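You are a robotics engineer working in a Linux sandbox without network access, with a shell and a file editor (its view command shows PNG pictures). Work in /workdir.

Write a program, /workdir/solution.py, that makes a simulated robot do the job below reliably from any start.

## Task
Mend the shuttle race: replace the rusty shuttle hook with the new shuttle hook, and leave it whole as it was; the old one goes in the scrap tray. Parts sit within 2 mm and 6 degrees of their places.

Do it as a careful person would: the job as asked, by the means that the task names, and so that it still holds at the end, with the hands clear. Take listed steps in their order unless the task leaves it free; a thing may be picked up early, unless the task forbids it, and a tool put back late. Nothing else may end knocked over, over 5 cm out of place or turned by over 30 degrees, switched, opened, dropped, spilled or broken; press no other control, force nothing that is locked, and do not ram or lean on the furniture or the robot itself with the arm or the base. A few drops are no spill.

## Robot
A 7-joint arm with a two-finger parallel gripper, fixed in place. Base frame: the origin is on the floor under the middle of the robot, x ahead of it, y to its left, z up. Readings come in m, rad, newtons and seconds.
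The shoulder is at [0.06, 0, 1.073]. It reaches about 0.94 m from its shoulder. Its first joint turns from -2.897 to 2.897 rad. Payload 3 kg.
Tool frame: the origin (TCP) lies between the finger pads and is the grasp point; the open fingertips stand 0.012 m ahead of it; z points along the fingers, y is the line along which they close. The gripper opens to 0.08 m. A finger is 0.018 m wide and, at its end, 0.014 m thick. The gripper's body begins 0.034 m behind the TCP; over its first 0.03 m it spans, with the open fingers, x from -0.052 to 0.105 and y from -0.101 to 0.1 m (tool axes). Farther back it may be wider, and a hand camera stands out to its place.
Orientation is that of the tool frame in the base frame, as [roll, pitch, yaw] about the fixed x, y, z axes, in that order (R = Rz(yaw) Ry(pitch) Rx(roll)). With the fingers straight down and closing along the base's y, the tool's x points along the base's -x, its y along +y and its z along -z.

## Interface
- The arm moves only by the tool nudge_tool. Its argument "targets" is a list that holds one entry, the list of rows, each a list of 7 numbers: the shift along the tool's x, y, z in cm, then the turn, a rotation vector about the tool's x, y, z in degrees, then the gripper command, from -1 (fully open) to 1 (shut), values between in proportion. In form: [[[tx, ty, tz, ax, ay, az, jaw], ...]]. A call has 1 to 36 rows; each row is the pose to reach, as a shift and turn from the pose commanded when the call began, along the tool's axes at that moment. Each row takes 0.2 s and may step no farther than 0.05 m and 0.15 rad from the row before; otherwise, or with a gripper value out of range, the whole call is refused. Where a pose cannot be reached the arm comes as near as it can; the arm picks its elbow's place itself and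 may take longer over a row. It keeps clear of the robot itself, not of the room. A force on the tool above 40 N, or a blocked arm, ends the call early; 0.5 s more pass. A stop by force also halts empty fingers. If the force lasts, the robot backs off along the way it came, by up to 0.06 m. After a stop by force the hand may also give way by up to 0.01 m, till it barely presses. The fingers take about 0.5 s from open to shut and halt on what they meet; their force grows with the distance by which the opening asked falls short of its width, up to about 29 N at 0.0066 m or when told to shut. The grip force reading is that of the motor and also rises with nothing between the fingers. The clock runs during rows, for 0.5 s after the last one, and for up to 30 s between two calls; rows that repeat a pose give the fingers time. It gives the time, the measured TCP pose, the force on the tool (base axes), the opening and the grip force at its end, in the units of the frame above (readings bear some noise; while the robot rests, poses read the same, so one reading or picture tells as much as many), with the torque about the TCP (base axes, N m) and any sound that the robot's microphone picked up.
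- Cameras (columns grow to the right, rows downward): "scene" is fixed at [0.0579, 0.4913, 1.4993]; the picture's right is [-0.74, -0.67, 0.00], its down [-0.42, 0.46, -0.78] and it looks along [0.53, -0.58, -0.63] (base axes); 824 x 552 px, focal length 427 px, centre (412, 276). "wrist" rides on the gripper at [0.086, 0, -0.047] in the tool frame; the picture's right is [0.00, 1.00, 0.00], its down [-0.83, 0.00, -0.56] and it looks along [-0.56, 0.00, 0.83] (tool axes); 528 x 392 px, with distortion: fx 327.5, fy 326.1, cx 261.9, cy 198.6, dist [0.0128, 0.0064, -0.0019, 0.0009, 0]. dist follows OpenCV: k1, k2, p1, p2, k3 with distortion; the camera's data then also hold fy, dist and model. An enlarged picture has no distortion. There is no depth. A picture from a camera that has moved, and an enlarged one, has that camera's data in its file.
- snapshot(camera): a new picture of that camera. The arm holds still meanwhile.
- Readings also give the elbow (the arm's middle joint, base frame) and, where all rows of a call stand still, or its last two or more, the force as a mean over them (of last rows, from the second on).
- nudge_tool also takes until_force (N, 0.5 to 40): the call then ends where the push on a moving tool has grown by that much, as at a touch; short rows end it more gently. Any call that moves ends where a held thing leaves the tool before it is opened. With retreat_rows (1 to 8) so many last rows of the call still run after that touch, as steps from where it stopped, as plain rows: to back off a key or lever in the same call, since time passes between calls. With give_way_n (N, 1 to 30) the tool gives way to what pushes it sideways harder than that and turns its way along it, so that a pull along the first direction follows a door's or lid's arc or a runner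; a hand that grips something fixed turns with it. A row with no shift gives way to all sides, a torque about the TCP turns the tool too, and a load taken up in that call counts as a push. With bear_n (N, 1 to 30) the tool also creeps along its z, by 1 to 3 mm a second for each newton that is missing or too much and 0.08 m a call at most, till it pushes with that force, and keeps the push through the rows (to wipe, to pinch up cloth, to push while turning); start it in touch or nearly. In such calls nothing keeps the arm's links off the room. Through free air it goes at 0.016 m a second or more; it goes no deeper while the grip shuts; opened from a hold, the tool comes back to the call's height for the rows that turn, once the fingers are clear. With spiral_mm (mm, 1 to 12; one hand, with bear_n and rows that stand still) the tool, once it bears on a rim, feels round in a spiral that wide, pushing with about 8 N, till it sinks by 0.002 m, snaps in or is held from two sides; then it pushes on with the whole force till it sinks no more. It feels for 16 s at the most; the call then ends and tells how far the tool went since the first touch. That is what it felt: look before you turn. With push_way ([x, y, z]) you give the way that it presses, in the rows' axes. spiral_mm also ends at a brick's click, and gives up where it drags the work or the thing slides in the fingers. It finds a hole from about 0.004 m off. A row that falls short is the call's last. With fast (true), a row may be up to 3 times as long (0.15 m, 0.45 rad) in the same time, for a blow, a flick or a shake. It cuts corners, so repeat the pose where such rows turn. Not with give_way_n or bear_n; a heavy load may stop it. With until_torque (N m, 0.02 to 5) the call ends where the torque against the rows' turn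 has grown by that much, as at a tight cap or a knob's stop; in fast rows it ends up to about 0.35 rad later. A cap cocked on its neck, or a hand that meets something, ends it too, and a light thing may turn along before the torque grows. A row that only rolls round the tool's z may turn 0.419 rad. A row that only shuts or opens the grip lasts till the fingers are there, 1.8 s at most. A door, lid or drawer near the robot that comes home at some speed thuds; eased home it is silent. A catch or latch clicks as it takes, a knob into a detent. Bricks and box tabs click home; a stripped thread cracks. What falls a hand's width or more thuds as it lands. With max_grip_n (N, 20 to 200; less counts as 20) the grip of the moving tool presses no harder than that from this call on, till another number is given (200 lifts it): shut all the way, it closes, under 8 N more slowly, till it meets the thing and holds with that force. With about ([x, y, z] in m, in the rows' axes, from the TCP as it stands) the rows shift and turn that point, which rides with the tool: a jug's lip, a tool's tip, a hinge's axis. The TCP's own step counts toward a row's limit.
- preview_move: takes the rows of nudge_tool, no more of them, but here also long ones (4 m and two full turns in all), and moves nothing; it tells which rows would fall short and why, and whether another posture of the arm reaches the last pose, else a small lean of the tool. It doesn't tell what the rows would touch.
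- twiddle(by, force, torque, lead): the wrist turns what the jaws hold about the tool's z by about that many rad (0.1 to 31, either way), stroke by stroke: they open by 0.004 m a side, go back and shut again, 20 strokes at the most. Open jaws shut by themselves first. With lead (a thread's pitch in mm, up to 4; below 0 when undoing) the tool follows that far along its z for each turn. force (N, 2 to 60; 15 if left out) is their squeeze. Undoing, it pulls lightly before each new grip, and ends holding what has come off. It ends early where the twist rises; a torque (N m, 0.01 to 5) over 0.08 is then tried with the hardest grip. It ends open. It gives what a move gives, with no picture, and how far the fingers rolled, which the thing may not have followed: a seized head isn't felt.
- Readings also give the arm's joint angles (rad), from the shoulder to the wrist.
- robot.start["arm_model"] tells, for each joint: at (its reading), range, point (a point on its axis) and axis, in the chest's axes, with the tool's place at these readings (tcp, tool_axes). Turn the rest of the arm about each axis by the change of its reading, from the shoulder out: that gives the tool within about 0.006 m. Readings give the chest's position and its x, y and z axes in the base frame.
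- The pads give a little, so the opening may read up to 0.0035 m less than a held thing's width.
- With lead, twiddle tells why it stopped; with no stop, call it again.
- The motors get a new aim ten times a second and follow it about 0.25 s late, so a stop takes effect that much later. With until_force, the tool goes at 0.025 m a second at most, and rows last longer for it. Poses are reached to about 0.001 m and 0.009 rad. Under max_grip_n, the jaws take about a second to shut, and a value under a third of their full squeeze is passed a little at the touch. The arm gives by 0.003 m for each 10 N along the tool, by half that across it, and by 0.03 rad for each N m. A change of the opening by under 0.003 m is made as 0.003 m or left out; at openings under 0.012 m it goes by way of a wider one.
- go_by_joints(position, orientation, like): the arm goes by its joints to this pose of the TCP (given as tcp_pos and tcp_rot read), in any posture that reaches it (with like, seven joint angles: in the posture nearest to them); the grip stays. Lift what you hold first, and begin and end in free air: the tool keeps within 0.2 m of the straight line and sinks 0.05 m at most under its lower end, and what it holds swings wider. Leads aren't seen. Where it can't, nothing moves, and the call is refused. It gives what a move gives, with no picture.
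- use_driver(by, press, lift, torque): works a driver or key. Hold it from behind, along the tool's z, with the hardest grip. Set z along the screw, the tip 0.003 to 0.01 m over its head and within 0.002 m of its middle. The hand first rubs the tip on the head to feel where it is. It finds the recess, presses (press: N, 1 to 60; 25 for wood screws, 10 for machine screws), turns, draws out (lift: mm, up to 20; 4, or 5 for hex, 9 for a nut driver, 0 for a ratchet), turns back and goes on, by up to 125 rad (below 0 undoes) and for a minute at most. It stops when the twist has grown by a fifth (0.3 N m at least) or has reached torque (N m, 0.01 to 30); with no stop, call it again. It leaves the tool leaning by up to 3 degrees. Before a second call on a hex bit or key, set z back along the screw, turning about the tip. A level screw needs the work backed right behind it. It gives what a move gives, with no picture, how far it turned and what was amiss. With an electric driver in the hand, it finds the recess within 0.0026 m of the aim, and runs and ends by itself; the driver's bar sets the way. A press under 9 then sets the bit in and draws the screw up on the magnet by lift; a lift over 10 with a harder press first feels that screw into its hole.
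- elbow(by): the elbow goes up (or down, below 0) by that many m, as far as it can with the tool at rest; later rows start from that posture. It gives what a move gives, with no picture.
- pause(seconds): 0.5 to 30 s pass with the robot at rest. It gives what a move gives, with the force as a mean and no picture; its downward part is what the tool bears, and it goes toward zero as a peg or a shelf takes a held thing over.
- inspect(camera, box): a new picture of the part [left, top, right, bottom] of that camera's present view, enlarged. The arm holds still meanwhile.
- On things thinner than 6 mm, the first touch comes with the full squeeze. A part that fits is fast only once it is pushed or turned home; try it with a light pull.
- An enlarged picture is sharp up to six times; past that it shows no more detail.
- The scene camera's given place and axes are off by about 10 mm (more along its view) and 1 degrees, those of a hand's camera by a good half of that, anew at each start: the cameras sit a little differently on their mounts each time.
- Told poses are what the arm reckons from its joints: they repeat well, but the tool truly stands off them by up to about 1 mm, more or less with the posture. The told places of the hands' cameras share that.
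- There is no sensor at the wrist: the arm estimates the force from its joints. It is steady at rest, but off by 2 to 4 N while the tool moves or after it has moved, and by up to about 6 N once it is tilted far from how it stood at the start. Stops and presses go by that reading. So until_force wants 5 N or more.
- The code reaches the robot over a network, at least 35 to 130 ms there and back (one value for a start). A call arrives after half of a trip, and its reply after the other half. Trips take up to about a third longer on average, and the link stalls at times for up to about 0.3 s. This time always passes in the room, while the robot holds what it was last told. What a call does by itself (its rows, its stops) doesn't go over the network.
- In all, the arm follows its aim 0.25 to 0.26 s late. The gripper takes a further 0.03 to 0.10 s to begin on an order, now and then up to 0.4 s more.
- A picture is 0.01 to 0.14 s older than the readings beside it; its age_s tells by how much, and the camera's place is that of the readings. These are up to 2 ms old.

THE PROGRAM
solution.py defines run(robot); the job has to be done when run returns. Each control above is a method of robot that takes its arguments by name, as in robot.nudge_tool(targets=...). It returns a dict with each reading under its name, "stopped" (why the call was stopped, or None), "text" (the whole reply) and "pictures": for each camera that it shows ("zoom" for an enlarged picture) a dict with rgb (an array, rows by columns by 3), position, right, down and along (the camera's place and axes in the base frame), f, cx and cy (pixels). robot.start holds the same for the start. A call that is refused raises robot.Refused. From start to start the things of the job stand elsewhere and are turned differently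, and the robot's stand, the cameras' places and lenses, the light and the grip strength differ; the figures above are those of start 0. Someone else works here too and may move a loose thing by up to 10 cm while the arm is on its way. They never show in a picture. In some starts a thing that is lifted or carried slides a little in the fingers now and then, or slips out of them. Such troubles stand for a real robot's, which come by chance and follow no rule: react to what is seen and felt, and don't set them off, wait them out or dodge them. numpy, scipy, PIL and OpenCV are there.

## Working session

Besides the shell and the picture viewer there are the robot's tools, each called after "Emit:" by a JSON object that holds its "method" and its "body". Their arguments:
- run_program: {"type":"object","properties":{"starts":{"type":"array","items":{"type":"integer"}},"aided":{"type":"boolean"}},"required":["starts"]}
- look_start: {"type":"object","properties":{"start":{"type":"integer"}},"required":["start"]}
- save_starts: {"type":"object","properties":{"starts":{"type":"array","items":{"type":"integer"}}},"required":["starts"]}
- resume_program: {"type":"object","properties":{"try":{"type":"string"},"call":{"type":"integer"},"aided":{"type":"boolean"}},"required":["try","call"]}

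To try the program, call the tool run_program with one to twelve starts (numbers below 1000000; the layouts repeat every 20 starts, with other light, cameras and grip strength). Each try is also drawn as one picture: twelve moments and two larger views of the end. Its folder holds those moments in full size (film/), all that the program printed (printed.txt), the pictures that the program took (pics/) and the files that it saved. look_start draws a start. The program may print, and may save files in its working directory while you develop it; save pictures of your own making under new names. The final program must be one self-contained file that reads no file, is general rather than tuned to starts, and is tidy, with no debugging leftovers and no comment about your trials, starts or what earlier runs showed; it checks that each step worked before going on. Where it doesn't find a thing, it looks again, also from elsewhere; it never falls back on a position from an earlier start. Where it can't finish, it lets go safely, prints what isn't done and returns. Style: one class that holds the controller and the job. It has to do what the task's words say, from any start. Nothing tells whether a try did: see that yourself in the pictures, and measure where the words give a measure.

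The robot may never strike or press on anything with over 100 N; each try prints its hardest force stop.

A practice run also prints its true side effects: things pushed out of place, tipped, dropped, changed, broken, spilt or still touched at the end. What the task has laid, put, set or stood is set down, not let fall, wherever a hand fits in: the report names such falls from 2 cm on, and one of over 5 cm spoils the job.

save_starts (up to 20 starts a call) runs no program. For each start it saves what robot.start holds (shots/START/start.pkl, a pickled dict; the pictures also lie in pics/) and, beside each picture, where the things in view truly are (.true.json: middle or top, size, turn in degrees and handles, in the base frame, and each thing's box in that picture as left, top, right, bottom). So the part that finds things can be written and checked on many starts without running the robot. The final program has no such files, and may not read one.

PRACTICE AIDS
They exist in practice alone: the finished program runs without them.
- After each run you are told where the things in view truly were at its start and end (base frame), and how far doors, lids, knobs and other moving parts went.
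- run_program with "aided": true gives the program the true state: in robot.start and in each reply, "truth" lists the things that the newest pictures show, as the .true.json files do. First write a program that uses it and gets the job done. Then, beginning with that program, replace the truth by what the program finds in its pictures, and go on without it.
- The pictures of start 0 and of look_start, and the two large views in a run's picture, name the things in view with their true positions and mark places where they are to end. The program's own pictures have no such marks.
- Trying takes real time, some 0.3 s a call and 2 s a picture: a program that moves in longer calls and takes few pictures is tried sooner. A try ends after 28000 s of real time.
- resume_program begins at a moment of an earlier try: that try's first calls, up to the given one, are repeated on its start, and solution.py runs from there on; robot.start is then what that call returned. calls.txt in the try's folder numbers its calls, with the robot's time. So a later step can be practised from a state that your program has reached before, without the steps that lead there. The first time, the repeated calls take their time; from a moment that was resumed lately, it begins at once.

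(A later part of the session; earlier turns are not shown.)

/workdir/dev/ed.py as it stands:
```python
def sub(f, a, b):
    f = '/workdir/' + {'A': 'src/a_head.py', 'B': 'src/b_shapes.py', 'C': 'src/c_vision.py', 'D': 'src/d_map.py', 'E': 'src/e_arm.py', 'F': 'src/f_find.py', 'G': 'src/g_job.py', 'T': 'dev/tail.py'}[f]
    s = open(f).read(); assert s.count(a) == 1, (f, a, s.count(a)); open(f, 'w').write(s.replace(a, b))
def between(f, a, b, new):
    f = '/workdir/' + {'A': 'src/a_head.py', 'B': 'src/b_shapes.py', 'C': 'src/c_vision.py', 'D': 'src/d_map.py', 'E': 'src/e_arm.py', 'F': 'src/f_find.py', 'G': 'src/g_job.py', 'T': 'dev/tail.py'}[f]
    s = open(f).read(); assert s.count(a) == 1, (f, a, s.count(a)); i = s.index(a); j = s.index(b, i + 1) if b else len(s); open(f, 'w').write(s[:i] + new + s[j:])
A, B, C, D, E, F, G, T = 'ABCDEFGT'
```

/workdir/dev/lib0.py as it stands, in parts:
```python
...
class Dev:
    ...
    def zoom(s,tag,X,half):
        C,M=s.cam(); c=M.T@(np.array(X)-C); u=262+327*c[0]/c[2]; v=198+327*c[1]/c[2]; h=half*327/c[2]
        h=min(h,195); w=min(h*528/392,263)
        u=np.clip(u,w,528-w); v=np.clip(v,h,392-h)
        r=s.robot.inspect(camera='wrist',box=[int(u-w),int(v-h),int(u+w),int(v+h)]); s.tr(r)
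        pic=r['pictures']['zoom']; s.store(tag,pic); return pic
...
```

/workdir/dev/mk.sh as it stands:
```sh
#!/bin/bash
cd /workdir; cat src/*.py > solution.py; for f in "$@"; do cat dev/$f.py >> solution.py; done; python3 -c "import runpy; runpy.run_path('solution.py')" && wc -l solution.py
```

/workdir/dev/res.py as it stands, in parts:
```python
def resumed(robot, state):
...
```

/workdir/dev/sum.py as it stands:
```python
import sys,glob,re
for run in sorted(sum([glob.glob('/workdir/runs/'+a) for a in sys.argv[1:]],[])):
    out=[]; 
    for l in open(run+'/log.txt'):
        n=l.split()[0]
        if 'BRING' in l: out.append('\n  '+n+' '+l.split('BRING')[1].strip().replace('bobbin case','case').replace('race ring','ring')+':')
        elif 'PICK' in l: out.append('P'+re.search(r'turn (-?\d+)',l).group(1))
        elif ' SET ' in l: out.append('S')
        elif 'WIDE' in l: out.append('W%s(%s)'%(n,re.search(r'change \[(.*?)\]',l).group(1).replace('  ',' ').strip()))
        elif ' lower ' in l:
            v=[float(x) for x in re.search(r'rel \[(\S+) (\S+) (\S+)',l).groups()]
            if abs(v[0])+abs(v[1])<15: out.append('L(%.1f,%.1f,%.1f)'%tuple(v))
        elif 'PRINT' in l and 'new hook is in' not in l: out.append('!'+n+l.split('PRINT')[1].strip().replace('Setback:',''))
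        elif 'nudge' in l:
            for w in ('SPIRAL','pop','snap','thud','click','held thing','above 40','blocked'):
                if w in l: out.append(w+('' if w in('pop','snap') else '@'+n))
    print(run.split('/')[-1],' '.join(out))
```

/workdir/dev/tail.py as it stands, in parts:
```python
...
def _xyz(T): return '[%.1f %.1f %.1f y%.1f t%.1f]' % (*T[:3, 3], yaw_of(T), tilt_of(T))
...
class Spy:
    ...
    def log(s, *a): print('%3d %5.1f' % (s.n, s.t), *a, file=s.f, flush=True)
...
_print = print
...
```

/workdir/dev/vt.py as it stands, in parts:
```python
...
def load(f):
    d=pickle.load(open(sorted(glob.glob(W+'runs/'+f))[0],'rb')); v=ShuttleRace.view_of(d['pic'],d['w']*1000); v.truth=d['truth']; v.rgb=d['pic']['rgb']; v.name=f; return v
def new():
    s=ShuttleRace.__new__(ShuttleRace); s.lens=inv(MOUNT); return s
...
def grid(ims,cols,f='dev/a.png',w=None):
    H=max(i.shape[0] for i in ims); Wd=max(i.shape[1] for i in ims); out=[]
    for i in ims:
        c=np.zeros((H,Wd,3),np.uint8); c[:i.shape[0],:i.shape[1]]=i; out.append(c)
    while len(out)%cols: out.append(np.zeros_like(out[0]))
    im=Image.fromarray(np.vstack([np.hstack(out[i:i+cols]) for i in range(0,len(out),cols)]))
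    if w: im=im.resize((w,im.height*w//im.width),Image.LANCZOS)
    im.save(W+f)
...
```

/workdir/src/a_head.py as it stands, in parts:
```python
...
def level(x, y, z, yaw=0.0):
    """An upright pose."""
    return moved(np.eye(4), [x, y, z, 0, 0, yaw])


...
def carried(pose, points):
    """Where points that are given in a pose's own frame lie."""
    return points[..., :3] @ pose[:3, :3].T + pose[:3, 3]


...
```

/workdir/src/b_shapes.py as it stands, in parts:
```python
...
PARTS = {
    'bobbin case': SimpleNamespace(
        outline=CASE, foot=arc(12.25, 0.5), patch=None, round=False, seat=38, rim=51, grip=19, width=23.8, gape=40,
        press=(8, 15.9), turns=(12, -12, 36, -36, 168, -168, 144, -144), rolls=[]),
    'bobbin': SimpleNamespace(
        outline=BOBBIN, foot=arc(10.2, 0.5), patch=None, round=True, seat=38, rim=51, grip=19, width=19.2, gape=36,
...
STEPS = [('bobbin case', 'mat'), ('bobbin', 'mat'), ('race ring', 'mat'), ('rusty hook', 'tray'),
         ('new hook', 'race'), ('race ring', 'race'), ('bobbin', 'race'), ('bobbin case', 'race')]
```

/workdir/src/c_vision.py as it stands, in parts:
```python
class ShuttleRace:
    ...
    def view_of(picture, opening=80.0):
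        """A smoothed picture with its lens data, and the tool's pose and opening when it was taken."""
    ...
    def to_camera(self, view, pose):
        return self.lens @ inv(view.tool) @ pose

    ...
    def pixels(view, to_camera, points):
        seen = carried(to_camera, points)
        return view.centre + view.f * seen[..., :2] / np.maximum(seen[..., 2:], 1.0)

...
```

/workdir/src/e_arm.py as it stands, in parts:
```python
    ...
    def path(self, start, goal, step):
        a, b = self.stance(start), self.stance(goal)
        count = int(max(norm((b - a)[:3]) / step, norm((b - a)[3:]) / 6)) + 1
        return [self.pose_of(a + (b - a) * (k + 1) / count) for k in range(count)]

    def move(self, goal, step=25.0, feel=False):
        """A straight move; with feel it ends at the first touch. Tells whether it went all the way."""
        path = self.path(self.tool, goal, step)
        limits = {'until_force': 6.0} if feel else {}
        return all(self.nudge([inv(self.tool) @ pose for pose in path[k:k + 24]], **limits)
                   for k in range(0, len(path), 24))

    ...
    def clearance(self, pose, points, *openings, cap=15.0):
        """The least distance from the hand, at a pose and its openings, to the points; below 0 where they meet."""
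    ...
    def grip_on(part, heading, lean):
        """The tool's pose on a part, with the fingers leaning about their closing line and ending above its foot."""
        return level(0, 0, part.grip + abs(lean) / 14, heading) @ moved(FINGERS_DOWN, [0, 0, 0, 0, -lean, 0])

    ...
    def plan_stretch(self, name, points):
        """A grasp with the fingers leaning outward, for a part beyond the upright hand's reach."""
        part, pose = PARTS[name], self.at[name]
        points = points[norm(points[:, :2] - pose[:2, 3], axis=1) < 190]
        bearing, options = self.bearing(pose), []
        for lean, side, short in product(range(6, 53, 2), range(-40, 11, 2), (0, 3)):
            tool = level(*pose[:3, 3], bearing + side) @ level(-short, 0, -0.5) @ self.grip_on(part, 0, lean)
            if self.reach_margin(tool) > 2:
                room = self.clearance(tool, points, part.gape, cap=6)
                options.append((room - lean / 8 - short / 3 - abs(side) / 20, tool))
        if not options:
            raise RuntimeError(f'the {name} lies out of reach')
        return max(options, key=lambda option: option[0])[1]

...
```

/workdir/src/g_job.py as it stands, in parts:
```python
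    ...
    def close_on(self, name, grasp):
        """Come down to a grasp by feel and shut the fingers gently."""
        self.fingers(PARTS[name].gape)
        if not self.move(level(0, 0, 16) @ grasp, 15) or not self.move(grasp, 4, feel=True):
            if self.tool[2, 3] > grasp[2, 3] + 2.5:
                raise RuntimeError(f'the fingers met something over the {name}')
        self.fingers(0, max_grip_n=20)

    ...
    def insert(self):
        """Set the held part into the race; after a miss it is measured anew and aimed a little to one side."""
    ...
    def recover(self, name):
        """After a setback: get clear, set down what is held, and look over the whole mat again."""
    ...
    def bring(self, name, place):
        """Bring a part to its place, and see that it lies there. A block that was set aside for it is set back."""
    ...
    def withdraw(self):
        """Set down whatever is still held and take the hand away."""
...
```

```bash
cd /workdir; cat > dev/u4.py <<'E'
import sys,json; sys.path.insert(0,'/workdir/dev')
from vt import *
run=W+'runs/066_start5014/'; m=pickle.load(open(run+'meta.pkl','rb')); s=new(); s.lens=m['lens']; ims=[]
fs=sorted(glob.glob(run+'pics/*zoom.png'))
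for k in (0,3,4,9):
    f=fs[k]; j=json.load(open(f[:-4]+'.json')); j['rgb']=np.array(Image.open(f).convert('RGB')); v=s.view_of(j); im=j['rgb'].copy()
    t=m['tall']; px=s.pixels(v,s.to_camera(v,np.eye(4)),t)
    for (u,w),p in zip(px,t):
        if abs(u)<3000 and abs(w)<3000: cv2.circle(im,(int(u),int(w)),2,(int(min(255,(p[2]-m['table'])*1.5)),255-int(min(255,(p[2]-m['table'])*1.5)),0),-1)
    ims+= [j['rgb'],im]
grid(ims[:2]+ims[2:4]+ims[6:8],2,w=1400)
t=m['tall']; near=t[norm(t[:,:2]-[60,802],axis=1)<125]; print(len(t),len(near)); print(near[np.argsort(norm(near[:,:2]-[60,802],axis=1))][:40].tolist())
E
python3 dev/u4.py
```

```text
658 169
[[84.0, 852.0, 948.0], [90.0, 852.0, 948.0], [90.0, 858.0, 942.0], [96.0, 858.0, 918.0], [96.0, 858.0, 942.0], [96.0, 858.0, 936.0], [96.0, 858.0, 924.0], [90.0, 864.0, 924.0], [90.0, 864.0, 936.0], [90.0, 864.0, 930.0], [108.0, 852.0, 918.0], [108.0, 852.0, 930.0], [114.0, 846.0, 930.0], [102.0, 858.0, 924.0], [102.0, 858.0, 918.0], [102.0, 858.0, 936.0], [102.0, 858.0, 912.0], [102.0, 858.0, 930.0], [96.0, 864.0, 918.0], [96.0, 864.0, 930.0], [96.0, 864.0, 942.0], [96.0, 864.0, 948.0], [96.0, 864.0, 936.0], [96.0, 864.0, 924.0], [114.0, 852.0, 918.0], [114.0, 852.0, 924.0], [114.0, 852.0, 930.0], [108.0, 858.0, 906.0], [108.0, 858.0, 894.0], [108.0, 858.0, 918.0], [108.0, 858.0, 924.0], [108.0, 858.0, 930.0], [108.0, 858.0, 912.0], [90.0, 870.0, 924.0], [90.0, 870.0, 930.0], [120.0, 846.0, 930.0], [102.0, 864.0, 906.0], [102.0, 864.0, 924.0], [102.0, 864.0, 918.0], [102.0, 864.0, 912.0]]
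```

View /workdir/dev/a.png

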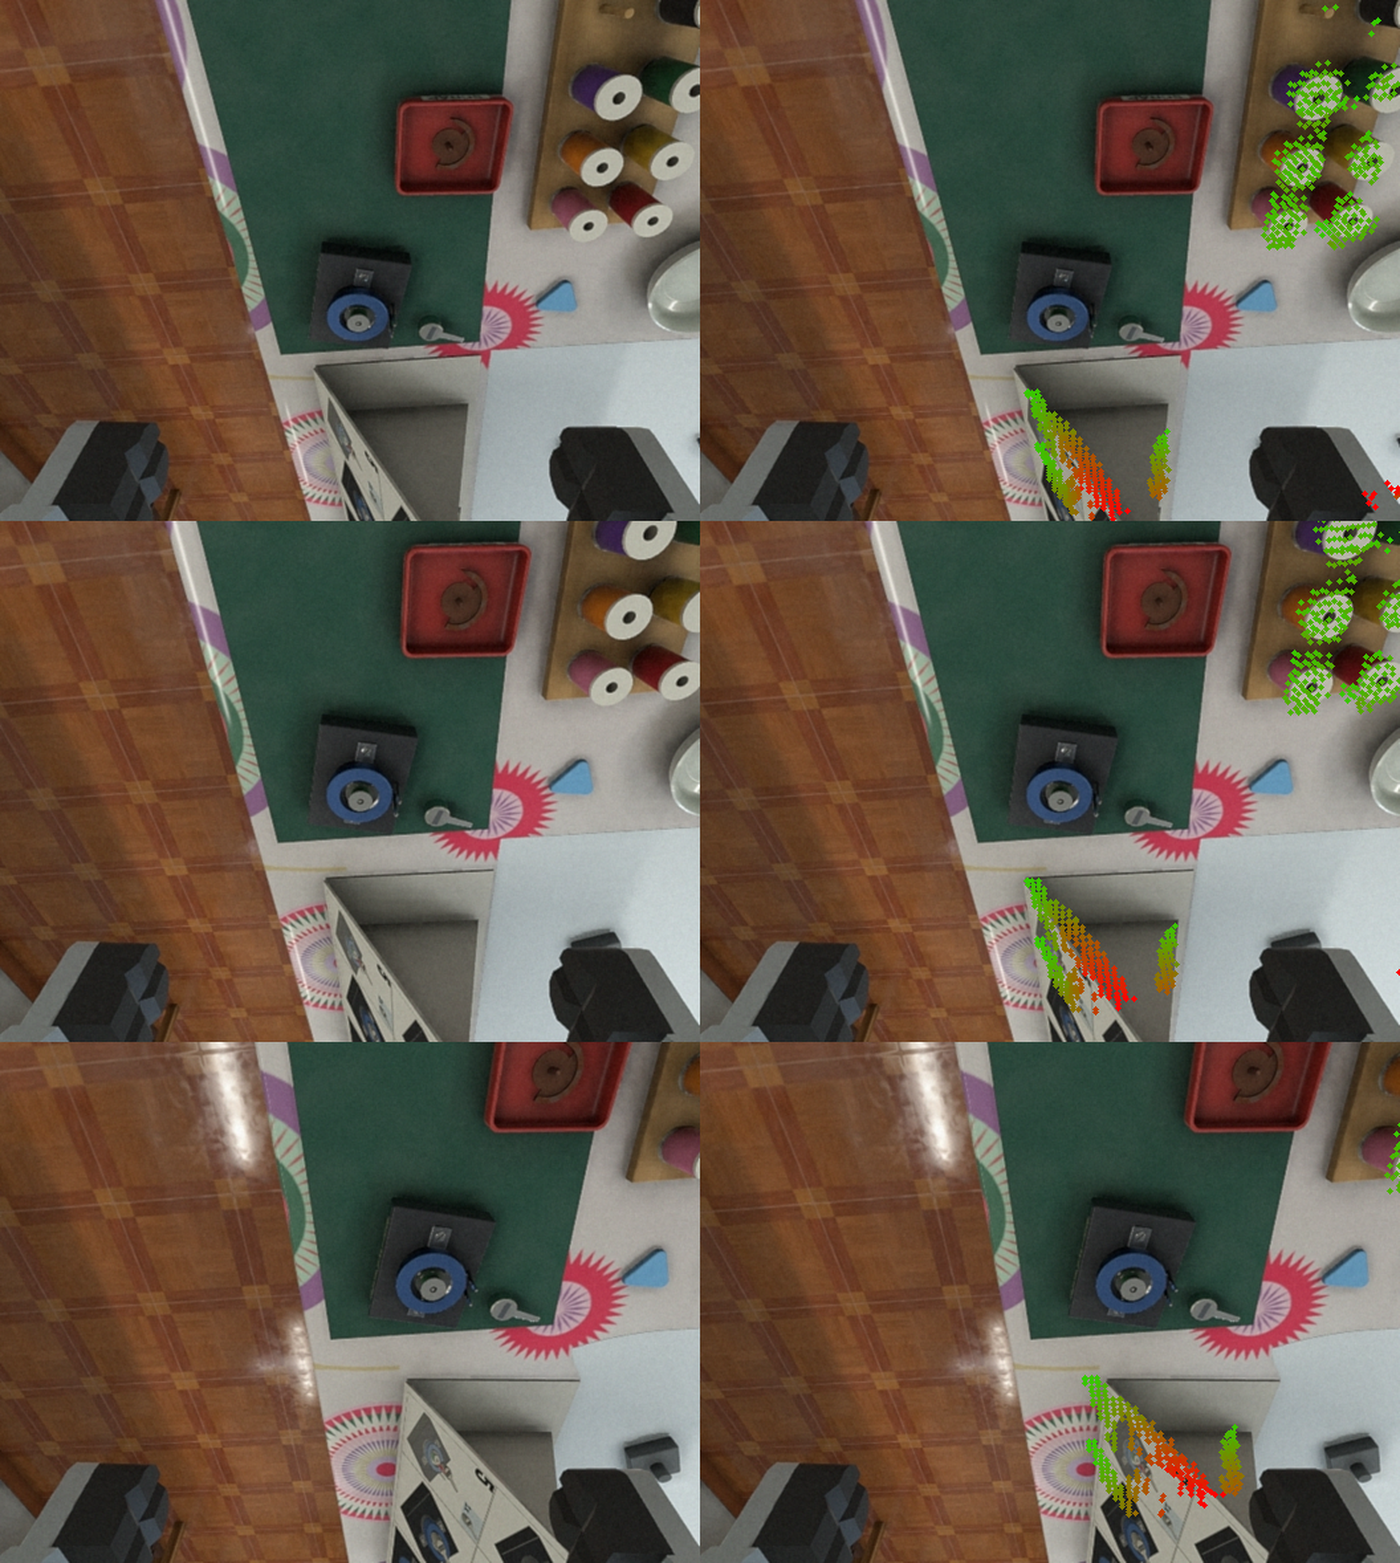

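```bash
cd /workdir; python3 - <<'E'
import sys; sys.path.insert(0,'dev')
from ed import *
sub(E,"""        points = points[norm(points[:, :2] - pose[:2, 3], axis=1) < 190]
""","""        points = np.vstack([points[norm(points[:, :2] - pose[:2, 3], axis=1) < 190],
                            carried(pose, part.outline[part.outline[:, 2] > 8])])
""")
sub(G,"""        if not self.move(level(0, 0, 16) @ grasp, 15) or not self.move(grasp, 4, feel=True):
""","""        tight = self.clearance(grasp, self.tall, self.opening) < 5
        if not self.move(level(0, 0, 16) @ grasp, 15, feel=tight) or not self.move(grasp, 4, feel=True):
""")
E
ls runs/060_start5012; awk '{printf "%s:%s:%s ", $1,$2,substr($4,1,4)}' runs/060_start5012/calls.txt | cut -c1-900; echo; ls -d runs/*_start12 runs/*_start32 runs/*_start212 runs/*_start232; cat dev/e15.py
```

```text
calls.txt
film
film.png
pics
printed.txt
solution.py
1:3.2:go_b 2:5.5:go_b 3:8.0:go_b 4:10.7:go_b 5:11.4:nudg 6:13.1:nudg 7:14.5:nudg 8:14.6:insp 9:16.2:nudg 10:17.0:nudg 11:17.1:insp 12:18.1:nudg 13:18.2:insp 14:19.4:nudg 15:19.5:insp 16:20.9:nudg 17:21.0:insp 18:22.6:nudg 19:22.7:insp 20:33.9:nudg 21:34.0:insp 22:35.4:nudg 23:35.5:insp 24:36.6:nudg 25:36.7:insp 26:37.7:nudg 27:37.8:insp 28:39.6:nudg 29:39.7:insp 30:42.0:nudg 31:43.1:nudg 32:44.8:nudg 33:46.7:nudg 34:46.8:insp 35:49.2:nudg 36:50.4:nudg 37:52.0:nudg 38:53.6:nudg 39:55.0:nudg 40:58.4:nudg 41:58.5:insp 42:61.1:nudg 43:61.1:insp 44:69.1:nudg 45:69.2:insp 46:80.4:nudg 47:85.1:nudg 48:85.2:insp 49:96.6:nudg 50:100.1:nudg 51:100.2:insp 52:102.9:nudg 53:103.0:insp 54:105.8:nudg 55:105.9:insp 56:112.6:nudg 57:112.7:insp 58:123.7:nudg 59:125.9:nudg 60:126.1:insp 61:127.8:nudg 62:127.8:insp 63:139.1:nudg 64:139.2:insp 65:151.0:nudg 66:151.1:insp 67:161.6:nudg 68:167.1:nudg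 69:168.7:

runs/033_start32
runs/046_start212
runs/056_start232


def run(robot):
    s = resumed(robot, '062_start231/state.pkl')
    flipped = {'new hook': level(136, 782, s.table), 'race ring': level(240, 496, s.table)}
    name = 'bobbin case'
    try:
        for on, dx, dy in [('block', 10, -50), ('block', -10, -49), ('block', 20, -48), ('block', 0, -51), ('block', -20, -47)]:
            s.failed_turns = []
            s.recover(name); s.bring(name, 'mat')
            s.pick(name, s.approach(name, 'mat'))
            p = s.at[on] @ level(dx, dy, 0)
            s.travel(level(*p[:2, 3], s.table + CARRY_HEIGHT, yaw_of(s.tool @ s.grip)) @ inv(s.grip))
            s.at[name] = s.tool @ s.grip; s.held = None
            s.fingers(80); s.robot.pause(seconds=1.0)
            v = s.overview(); t = v.truth.get(name); s.log('DROPPED', name, on, dx, dy, t); _print(name, t and t['tilt'])
            if t and t['tilt'] > 120:
                flipped[name] = level(*1000 * np.array(t['centre'][:2]), s.table); s.at[name] = flipped[name]; break
    except Exception: s.log(traceback.format_exc()); _print(traceback.format_exc()[-600:])
    for name, p in flipped.items():
        for side in (90, 180, 270, 350):
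            s.log('VIEW', name, side)
            try:
                s.side_view(p, side)
                s.travel(s.over(level(*p[:2, 3], s.table + 19, s.bearing(p) + side + 15) @ FINGERS_DOWN)); s.look(p, 45)
            except RuntimeError as e: _print(name, side, e)
    for k in range(3): s.overview()
    pickle.dump({k: getattr(s, k) for k in ('lens', 'table', 'at', 'seated', 'mat', 'free', 'tall', 'bias')}, open('state.pkl', 'wb'))
    pickle.dump(dict(meta=s.meta, mat=s.mat, free=s.free, tall=s.tall, lens=s.lens, table=s.table), open('meta.pkl', 'wb'))ls: cannot access 'runs/*_start12': No such file or directory
```

```bash
cd /workdir; dev/mk.sh tail
```

```text
1436 solution.py
```

Emit:
{"method": "run_program", "body": {"starts": [5012,5007], "aided": true}}

```text
start 5012: the program ran to its end; ended at 254 s after 197 calls; force stops 0; side effects: none; picture: runs/067_start5012/film.png
truly, at the start (base frame, m): race block middle [0.199, 0.78, 0.804], turned 82.0 degrees; new shuttle hook middle [0.212, 0.616, 0.784], turned 93.0 degrees; race ring middle [0.199, 0.78, 0.816], turned 82.0 degrees; bobbin case middle [0.187, 0.782, 0.823], turned 82.0 degrees; rusty shuttle hook middle [0.195, 0.78, 0.82], turned 82.0 degrees; race scrap top [0.09, 0.653, 0.781], turned -80.0 degrees; lid middle [-0.17, 0.565, 0.844], turned -90.0 degrees; small jar middle [-0.17, 0.565, 0.811], turned -90.0 degrees; thread spool middle [-0.054, 0.568, 0.809], turned -9.0 degrees; thread spool middle [-0.054, 0.616, 0.809], turned -171.0 degrees; thread spool middle [-0.006, 0.616, 0.809], turned -88.0 degrees; button middle [-0.144, 0.637, 0.777], turned -87.0 degrees; button middle [-0.18, 0.638, 0.777], turned -40.0 degrees; thread spool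 middle [-0.054, 0.664, 0.809], turned -127.0 degrees
truly, at the end (base frame, m): race block middle [0.199, 0.78, 0.804], turned 82.0 degrees; new shuttle hook middle [0.195, 0.781, 0.82], turned 85.0 degrees; race ring middle [0.199, 0.78, 0.816], turned 82.0 degrees; bobbin case middle [0.187, 0.782, 0.823], turned 81.0 degrees; rusty shuttle hook middle [0.084, 0.654, 0.788], turned 82.0 degrees; race scrap top [0.09, 0.653, 0.781], turned -80.0 degrees; scrap tray middle [0.09, 0.653, 0.787], turned -80.0 degrees; thread spool middle [-0.006, 0.616, 0.809], turned -88.0 degrees; thread spool middle [-0.006, 0.664, 0.809], turned -136.0 degrees; thread spool middle [-0.006, 0.712, 0.809], turned 18.0 degrees; thread spool middle [-0.054, 0.568, 0.809], turned -9.0 degrees; thread spool middle [-0.054, 0.616, 0.809], turned -171.0 degrees; thread spool middle [-0.054, 0.664, 0.809], turned -127.0 degrees; spool rack middle [-0.03, 0.64, 0.798], turned -90.0 degrees; thread spool middle [-0.054, 0.712, 0.809], turned 135.0 degrees; lid middle [-0.17, 0.565, 0.844], turned -90.0 degrees
The new hook is in, the race is whole again and the rusty hook lies in the scrap tray.
calls 197 pics 51 robot s 254 real s 297

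start 5007: the program ran to its end; ended at 242 s after 193 calls; force stops 0; side effects: none; picture: runs/067_start5007/film.png
truly, at the start (base frame, m): race block middle [0.192, 0.776, 0.804], turned 86.0 degrees; new shuttle hook middle [0.281, 0.676, 0.784], turned -54.0 degrees; race ring middle [0.192, 0.776, 0.816], turned 86.0 degrees; bobbin case middle [0.179, 0.777, 0.823], turned 86.0 degrees; race scrap top [0.177, 0.651, 0.781], turned 158.0 degrees; scrap tray middle [0.177, 0.651, 0.787], turned 158.0 degrees; thread spool middle [0.044, 0.666, 0.809], turned -88.0 degrees; thread spool middle [-0.004, 0.618, 0.809], turned -9.0 degrees; thread spool middle [-0.004, 0.666, 0.809], turned -171.0 degrees; thread spool middle [0.044, 0.714, 0.809], turned -136.0 degrees; spool rack middle [0.02, 0.69, 0.798], turned -90.0 degrees; thread spool middle [-0.004, 0.714, 0.809], turned -127.0 degrees; lid middle [-0.12, 0.615, 0.844], turned -90.0 degrees; thread spool middle [0.044, 0.762, 0.809], turned 18.0 degrees
truly, at the end (base frame, m): race block middle [0.192, 0.776, 0.804], turned 86.0 degrees; new shuttle hook middle [0.187, 0.776, 0.82], turned 87.0 degrees; race ring middle [0.192, 0.776, 0.816], turned 87.0 degrees; bobbin case middle [0.179, 0.777, 0.823], turned 86.0 degrees; rusty shuttle hook middle [0.171, 0.651, 0.788], turned 86.0 degrees; race scrap top [0.177, 0.651, 0.781], turned 158.0 degrees; scrap tray middle [0.177, 0.651, 0.787], turned 158.0 degrees; thread spool middle [0.044, 0.666, 0.809], turned -88.0 degrees; thread spool middle [0.044, 0.714, 0.809], turned -136.0 degrees; thread spool middle [-0.004, 0.618, 0.809], turned -9.0 degrees; thread spool middle [-0.004, 0.666, 0.809], turned -171.0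 degrees; thread spool middle [0.044, 0.762, 0.809], turned 18.0 degrees; thread spool middle [-0.004, 0.714, 0.809], turned -127.0 degrees; spool rack middle [0.02, 0.69, 0.798], turned -90.0 degrees; thread spool middle [-0.004, 0.762, 0.809], turned 135.0 degrees; lid middle [-0.12, 0.615, 0.844], turned -90.0 degrees
The new hook is in, the race is whole again and the rusty hook lies in the scrap tray.
calls 193 pics 49 robot s 242 real s 282
```

```bash
cd /workdir; python3 dev/sum.py '067*'; ls runs/067_start5012/*.pkl
```

```text
067_start5007 
  23 case mat: P-12 pop S 
  42 bobbin mat: P-18 S 
  61 ring mat: P-30 pop S 
  81 rusty hook tray: P-0 W93(-0.13 0.09 0.05) S 
  101 new hook race: P30 L(0.6,-0.1,0.2) 
  123 ring race: P30 L(0.2,-0.3,1.1) snap 
  148 bobbin race: P-18 L(0.4,-0.2,-0.2) 
  167 case race: P-12 L(0.4,0.2,1.0) snap
067_start5012 
  27 case mat: P-12 pop S 
  46 bobbin mat: P-18 S 
  64 ring mat: P-30 pop S 
  83 rusty hook tray: P-0 S 
  103 new hook race: P-0 L(-0.1,-0.3,0.6) 
  124 ring race: P-30 L(-0.1,-0.1,1.4) snap 
  150 bobbin race: P-18 L(0.6,0.2,0.7) 
  171 case race: P-12 L(0.6,0.4,1.2) snap
runs/067_start5012/meta.pkl
runs/067_start5012/state103.pkl
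runs/067_start5012/state124.pkl
runs/067_start5012/state150.pkl
runs/067_start5012/state171.pkl
runs/067_start5012/state195.pkl
runs/067_start5012/state46.pkl
runs/067_start5012/state64.pkl
runs/067_start5012/state83.pkl
```

```bash
cd /workdir; cat > dev/e19.py <<'E'

def run(robot):
    s = resumed(robot, '067_start5012/state46.pkl')
    s.at['bobbin case'] = s.tool @ inv(s.grip_on(PARTS['bobbin case'], -102, 0))
    s.log('AT', _xyz(s.tool), s.opening)
    try:
        s.recover('bobbin case')
        for step in STEPS: s.bring(*step)
        s.withdraw()
    except Exception: s.log(traceback.format_exc()); _print(traceback.format_exc()[-400:])
    pickle.dump(dict(meta=s.meta, mat=s.mat, free=s.free, tall=s.tall, lens=s.lens, table=s.table), open('meta.pkl', 'wb'))
E
dev/mk.sh tail res e19
```

```text
1460 solution.py
```

Emit:
{"method": "resume_program", "body": {"try": "060_start5012", "call": 37, "aided": true}}

```text
start 5012: the program ran to its end; ended at 443 s after 249 calls; force stops 0; side effects: none; picture: runs/068_start5012/film.png
truly, at the start (base frame, m): race block middle [0.199, 0.78, 0.804], turned 82.0 degrees; new shuttle hook middle [0.212, 0.616, 0.784], turned 93.0 degrees; race ring middle [0.199, 0.78, 0.816], turned 82.0 degrees; bobbin case middle [0.187, 0.782, 0.823], turned 82.0 degrees; rusty shuttle hook middle [0.195, 0.78, 0.82], turned 82.0 degrees; race scrap top [0.09, 0.653, 0.781], turned -80.0 degrees; lid middle [-0.17, 0.565, 0.844], turned -90.0 degrees; small jar middle [-0.17, 0.565, 0.811], turned -90.0 degrees; thread spool middle [-0.054, 0.568, 0.809], turned -9.0 degrees; thread spool middle [-0.054, 0.616, 0.809], turned -171.0 degrees; thread spool middle [-0.006, 0.616, 0.809], turned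 -88.0 degrees; button middle [-0.144, 0.637, 0.777], turned -87.0 degrees; button middle [-0.18, 0.638, 0.777], turned -40.0 degrees; thread spool middle [-0.054, 0.664, 0.809], turned -127.0 degrees
truly, at the end (base frame, m): race block middle [0.199, 0.78, 0.804], turned 82.0 degrees; new shuttle hook middle [0.195, 0.78, 0.82], turned 83.0 degrees; race ring middle [0.199, 0.78, 0.816], turned 82.0 degrees; bobbin case middle [0.187, 0.782, 0.823], turned 82.0 degrees; rusty shuttle hook middle [0.084, 0.651, 0.788], turned 81.0 degrees; race scrap top [0.09, 0.653, 0.781], turned -80.0 degrees; scrap tray middle [0.09, 0.653, 0.787], turned -80.0 degrees; thread spool middle [-0.006, 0.616, 0.809], turned -88.0 degrees; thread spool middle [-0.006, 0.664, 0.809], turned -136.0 degrees; thread spool middle [-0.006, 0.712, 0.809], turned 18.0 degrees; thread spool middle [-0.054, 0.568, 0.809], turned -9.0 degrees; thread spool middle [-0.054, 0.616, 0.809], turned -171.0 degrees; thread spool middle [-0.054, 0.664, 0.809], turned -127.0 degrees; spool rack middle [-0.03, 0.64, 0.798], turned -90.0 degrees; thread spool middle [-0.054, 0.712, 0.809], turned 135.0 degrees; lid middle [-0.17, 0.565, 0.844], turned -90.0 degrees
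Setback: the new hook slipped out of the fingers.
Setback: the new hook slipped out of the fingers.
Setback: the fingers missed the new hook.
```

```bash
cd /workdir; python3 dev/sum.py '068*'; cut -c1-200 runs/068_start5012/log.txt | grep -v -E '  look|nudge' | grep -v -E 'spot .* (40|55|10|15) \[' | head -40
```

```text
068_start5012 
  6 case mat: 
  8 bobbin mat: P-18 S 
  27 ring mat: P-30 pop S 
  46 rusty hook tray: P-0 S 
  66 new hook race: P0 held thing@75 !75 the new hook slipped out of the fingers. P-40 held thing@90 !90 the new hook slipped out of the fingers. P-20 !103 the fingers missed the new hook. P20 L(0.7,-0.4,3.6) L(-0.2,-0.8,-0.6) 
  134 ring race: P-30 L(0.6,-0.1,1.3) snap 
  162 bobbin race: P-18 L(-0.1,0.4,0.4) 
  185 case race: P96 S P-12 L(0.2,0.2,1.0) snap
  0   0.0 AT [133.6 756.2 856.7 y-20.1 t0.4] 0.0
  0   0.0 RECOVER bobbin case
  4  58.4  spot 4 block 240 [200.0 778.9 776.5 y82.5 t0.0] m 0.82 rel [0.3 0.6 -0.4 y0.6 t0.0] TRUE [199.0 780.0 777.0 y82.0 t0]
  6  60.0  spot 6 block 240 [199.9 779.3 776.5 y82.3 t0.0] m 0.82 rel [0.7 0.8 -0.5 y0.4 t0.0] TRUE [199.0 780.0 777.0 y82.0 t0]
  6  60.0  spot 4 tray 240 [91.0 648.8 776.6 y-79.3 t0.0] m 0.75  TRUE [90.0 653.0 777.0 y-80.0 t0]
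  6  60.0  spot 6 tray 240 [90.7 650.1 776.6 y-79.5 t0.0] m 0.67  TRUE [90.0 653.0 777.0 y-80.0 t0]
  6  60.0  spot 4 bobbin case 240 [137.3 725.0 776.4 y20.8 t0.0] m 0.63  TRUE [129.8 749.9 776.0 y-165.0 t179]
  6  60.0  spot 6 bobbin case 240 [137.7 724.6 776.4 y1.1 t0.0] m 0.60  TRUE [129.8 749.9 776.0 y-165.0 t179]
  6  60.0 BRING bobbin case mat
  8  67.3  spot 8 bobbin case 20 [136.9 725.2 776.7 y31.3 t0.0] m 0.43  TRUE [129.8 749.9 776.0 y-165.0 t179]
  8  67.3  tipped 8 bobbin case 20 [136.8 724.1 777.8 y30.8 t1.5] m 0.49 TRUE [129.8 749.9 776.0 y-165.0 t179]
  8  67.3  spot 8 upturned bobbin case 20 [136.6 724.2 776.3 y-165.2 t0.0] m 0.67  TRUE [129.8 749.9 776.0 y-165.0 t179]
  8  67.3 BRING bobbin mat
 10  79.9  spot 10 block 20 [200.3 778.2 776.4 y81.9 t0.0] m 0.81 rel [-1.1 -0.5 -0.0 y-0.4 t0.0] TRUE [199.0 780.0 777.0 y82.0 t0]
 10  79.9  spot 10 bobbin 20 [200.3 778.2 814.6 y81.9 t0.0] m 0.98 rel [0.1 0.0 38.2 y0.0 t0.0] TRUE [199.0 780.0 815.0 y83.0 t0]
 10  79.9 PICK bobbin [200.3 778.2 833.6 y-26.1 t0.0] turn -18 room 15.0 reach 16.0
 15  86.3  hold 15  bobbin grip [-0.83  0.03 18.15] change [-0.18  0.03 -0.48] [0.   0.03 0.  ] m 0.97 [199.8 777.6 815.1 y81.9 t0.0] TRUE [199.0 779.0 815.0 y82.0 t0]
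 20  92.2  hold 20  bobbin grip [-0.78  0.03 18.18] change [0.05 0.   0.03] [-0.    0.13 -0.  ] m 0.96 [100.9 766.3 839.0 y81.9 t0.1] TRUE [100.0 768.0 839.0 y82.0 t0]
 20  92.2 SET bobbin [100.0 766.0 776.4 y81.9 t0.0] room 13.9 reach 36.3
 23  96.9  lower bobbin False rel [-26.2 97.3 -37.7 y-0.1 t0.4]
 27 101.0  spot 27 bobbin 20 [100.7 764.9 776.5 y81.9 t0.0] m 0.88  TRUE [99.0 767.0 777.0 y82.0 t0]
 27 101.0 BRING race ring mat
 29 102.7  spot 29 block 20 [200.7 778.2 776.6 y81.9 t0.0] m 0.79 rel [0.1 -0.4 0.1 y-0.1 t0.0] TRUE [199.0 780.0 777.0 y82.0 t0]
 29 102.7  spot 29 race ring 20 [200.9 778.3 810.7 y81.9 t0.0] m 0.85 rel [0.2 -0.2 34.1 y0.0 t0.0] TRUE [199.0 780.0 811.0 y82.0 t0]
 29 102.7 PICK race ring [200.9 778.3 824.2 y-38.1 t0.0] turn -30 room 10.1 reach 15.4
 34 108.5  hold 34  race ring grip [-0.28  0.03 12.31] change [-0.4   0.03 -0.04] [-0.    0.05  0.  ] m 0.80 [200.5 778.4 810.7 y81.9 t0.1] TRUE [199.0 780.0 811.0 y82.0 t0]
 39 115.7  hold 39  race ring grip [-0.29  0.   12.39] change [-0.01 -0.02  0.08] [-0.    0.17  0.  ] m 0.84 [131.9 566.8 837.9 y81.9 t0.2] TRUE [131.0 568.0 838.0 y82.0 t0]
 39 115.7 SET race ring [132.0 566.0 776.4 y81.9 t0.0] room 15.0 reach 144.3
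 42 120.4  lower race ring False rel [-220.4 37.7 -33.6 y-0.1 t0.2]
 46 124.6  spot 46 race ring 20 [131.6 565.2 776.9 y81.7 t0.0] m 0.85  TRUE [131.0 567.0 777.0 y82.0 t0]
 46 124.6 BRING rusty hook tray
 48 127.2  spot 48 block 20 [200.9 778.1 776.7 y82.0 t0.0] m 0.79 rel [-0.0 -0.2 0.2 y0.1 t0.0] TRUE [199.0 780.0 777.0 y82.0 t0]
 48 127.2  spot 48 rusty hook 20 [201.2 777.5 813.0 y81.6 t0.0] m 0.73 rel [-0.5 -0.4 36.3 y-0.4 t0.0] TRUE [199.1 779.3 813.0 y81.0 t0]
 48 127.2 PICK rusty hook [201.2 777.6 832.0 y-8.4 t0.0] turn -0 room 15.0 reach 16.3
 53 133.8  hold 53  rusty hook grip [ 0.19  0.18 17.71] change [ 0.32  0.18 -0.85] [-0.   -0.02 -0.41] m 0.81 [201.5 777.5 813.8 y82.0 t0.0] TRUE [199.1 779.3 813.0 y81.0 t1]
 58 140.2  hold 58  rusty hook grip [ 0.02  0.22 17.96] change [-0.17  0.04  0.25] [0.   0.5  0.43] m 0.58 [90.7 649.0 838.2 y81.5 t0.5] TRUE [88.1 650.3 838.0 y81.0 t1]
 59 140.2  spot 59 tray 25 [88.6 651.2 777.0 y-79.4 t0.0] m 0.59  TRUE [90.0 653.0 777.0 y-80.0 t0]
 59 140.2 SET rusty hook [91.0 648.8 780.4 y82.0 t0.0] room 10.1 reach 118.9
 62 144.8  lower rusty hook True rel [-143.4 91.1 -31.5 y-0.0 t0.0]
 66 148.9  spot 66 rusty hook 20 [90.4 649.0 780.9 y81.4 t0.0] m 0.69  TRUE [88.1 650.3 781.0 y81.0 t0]
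```

```bash
cd /workdir; cp -r src dev/src_069; dev/mk.sh tail
```

```text
1436 solution.py
```

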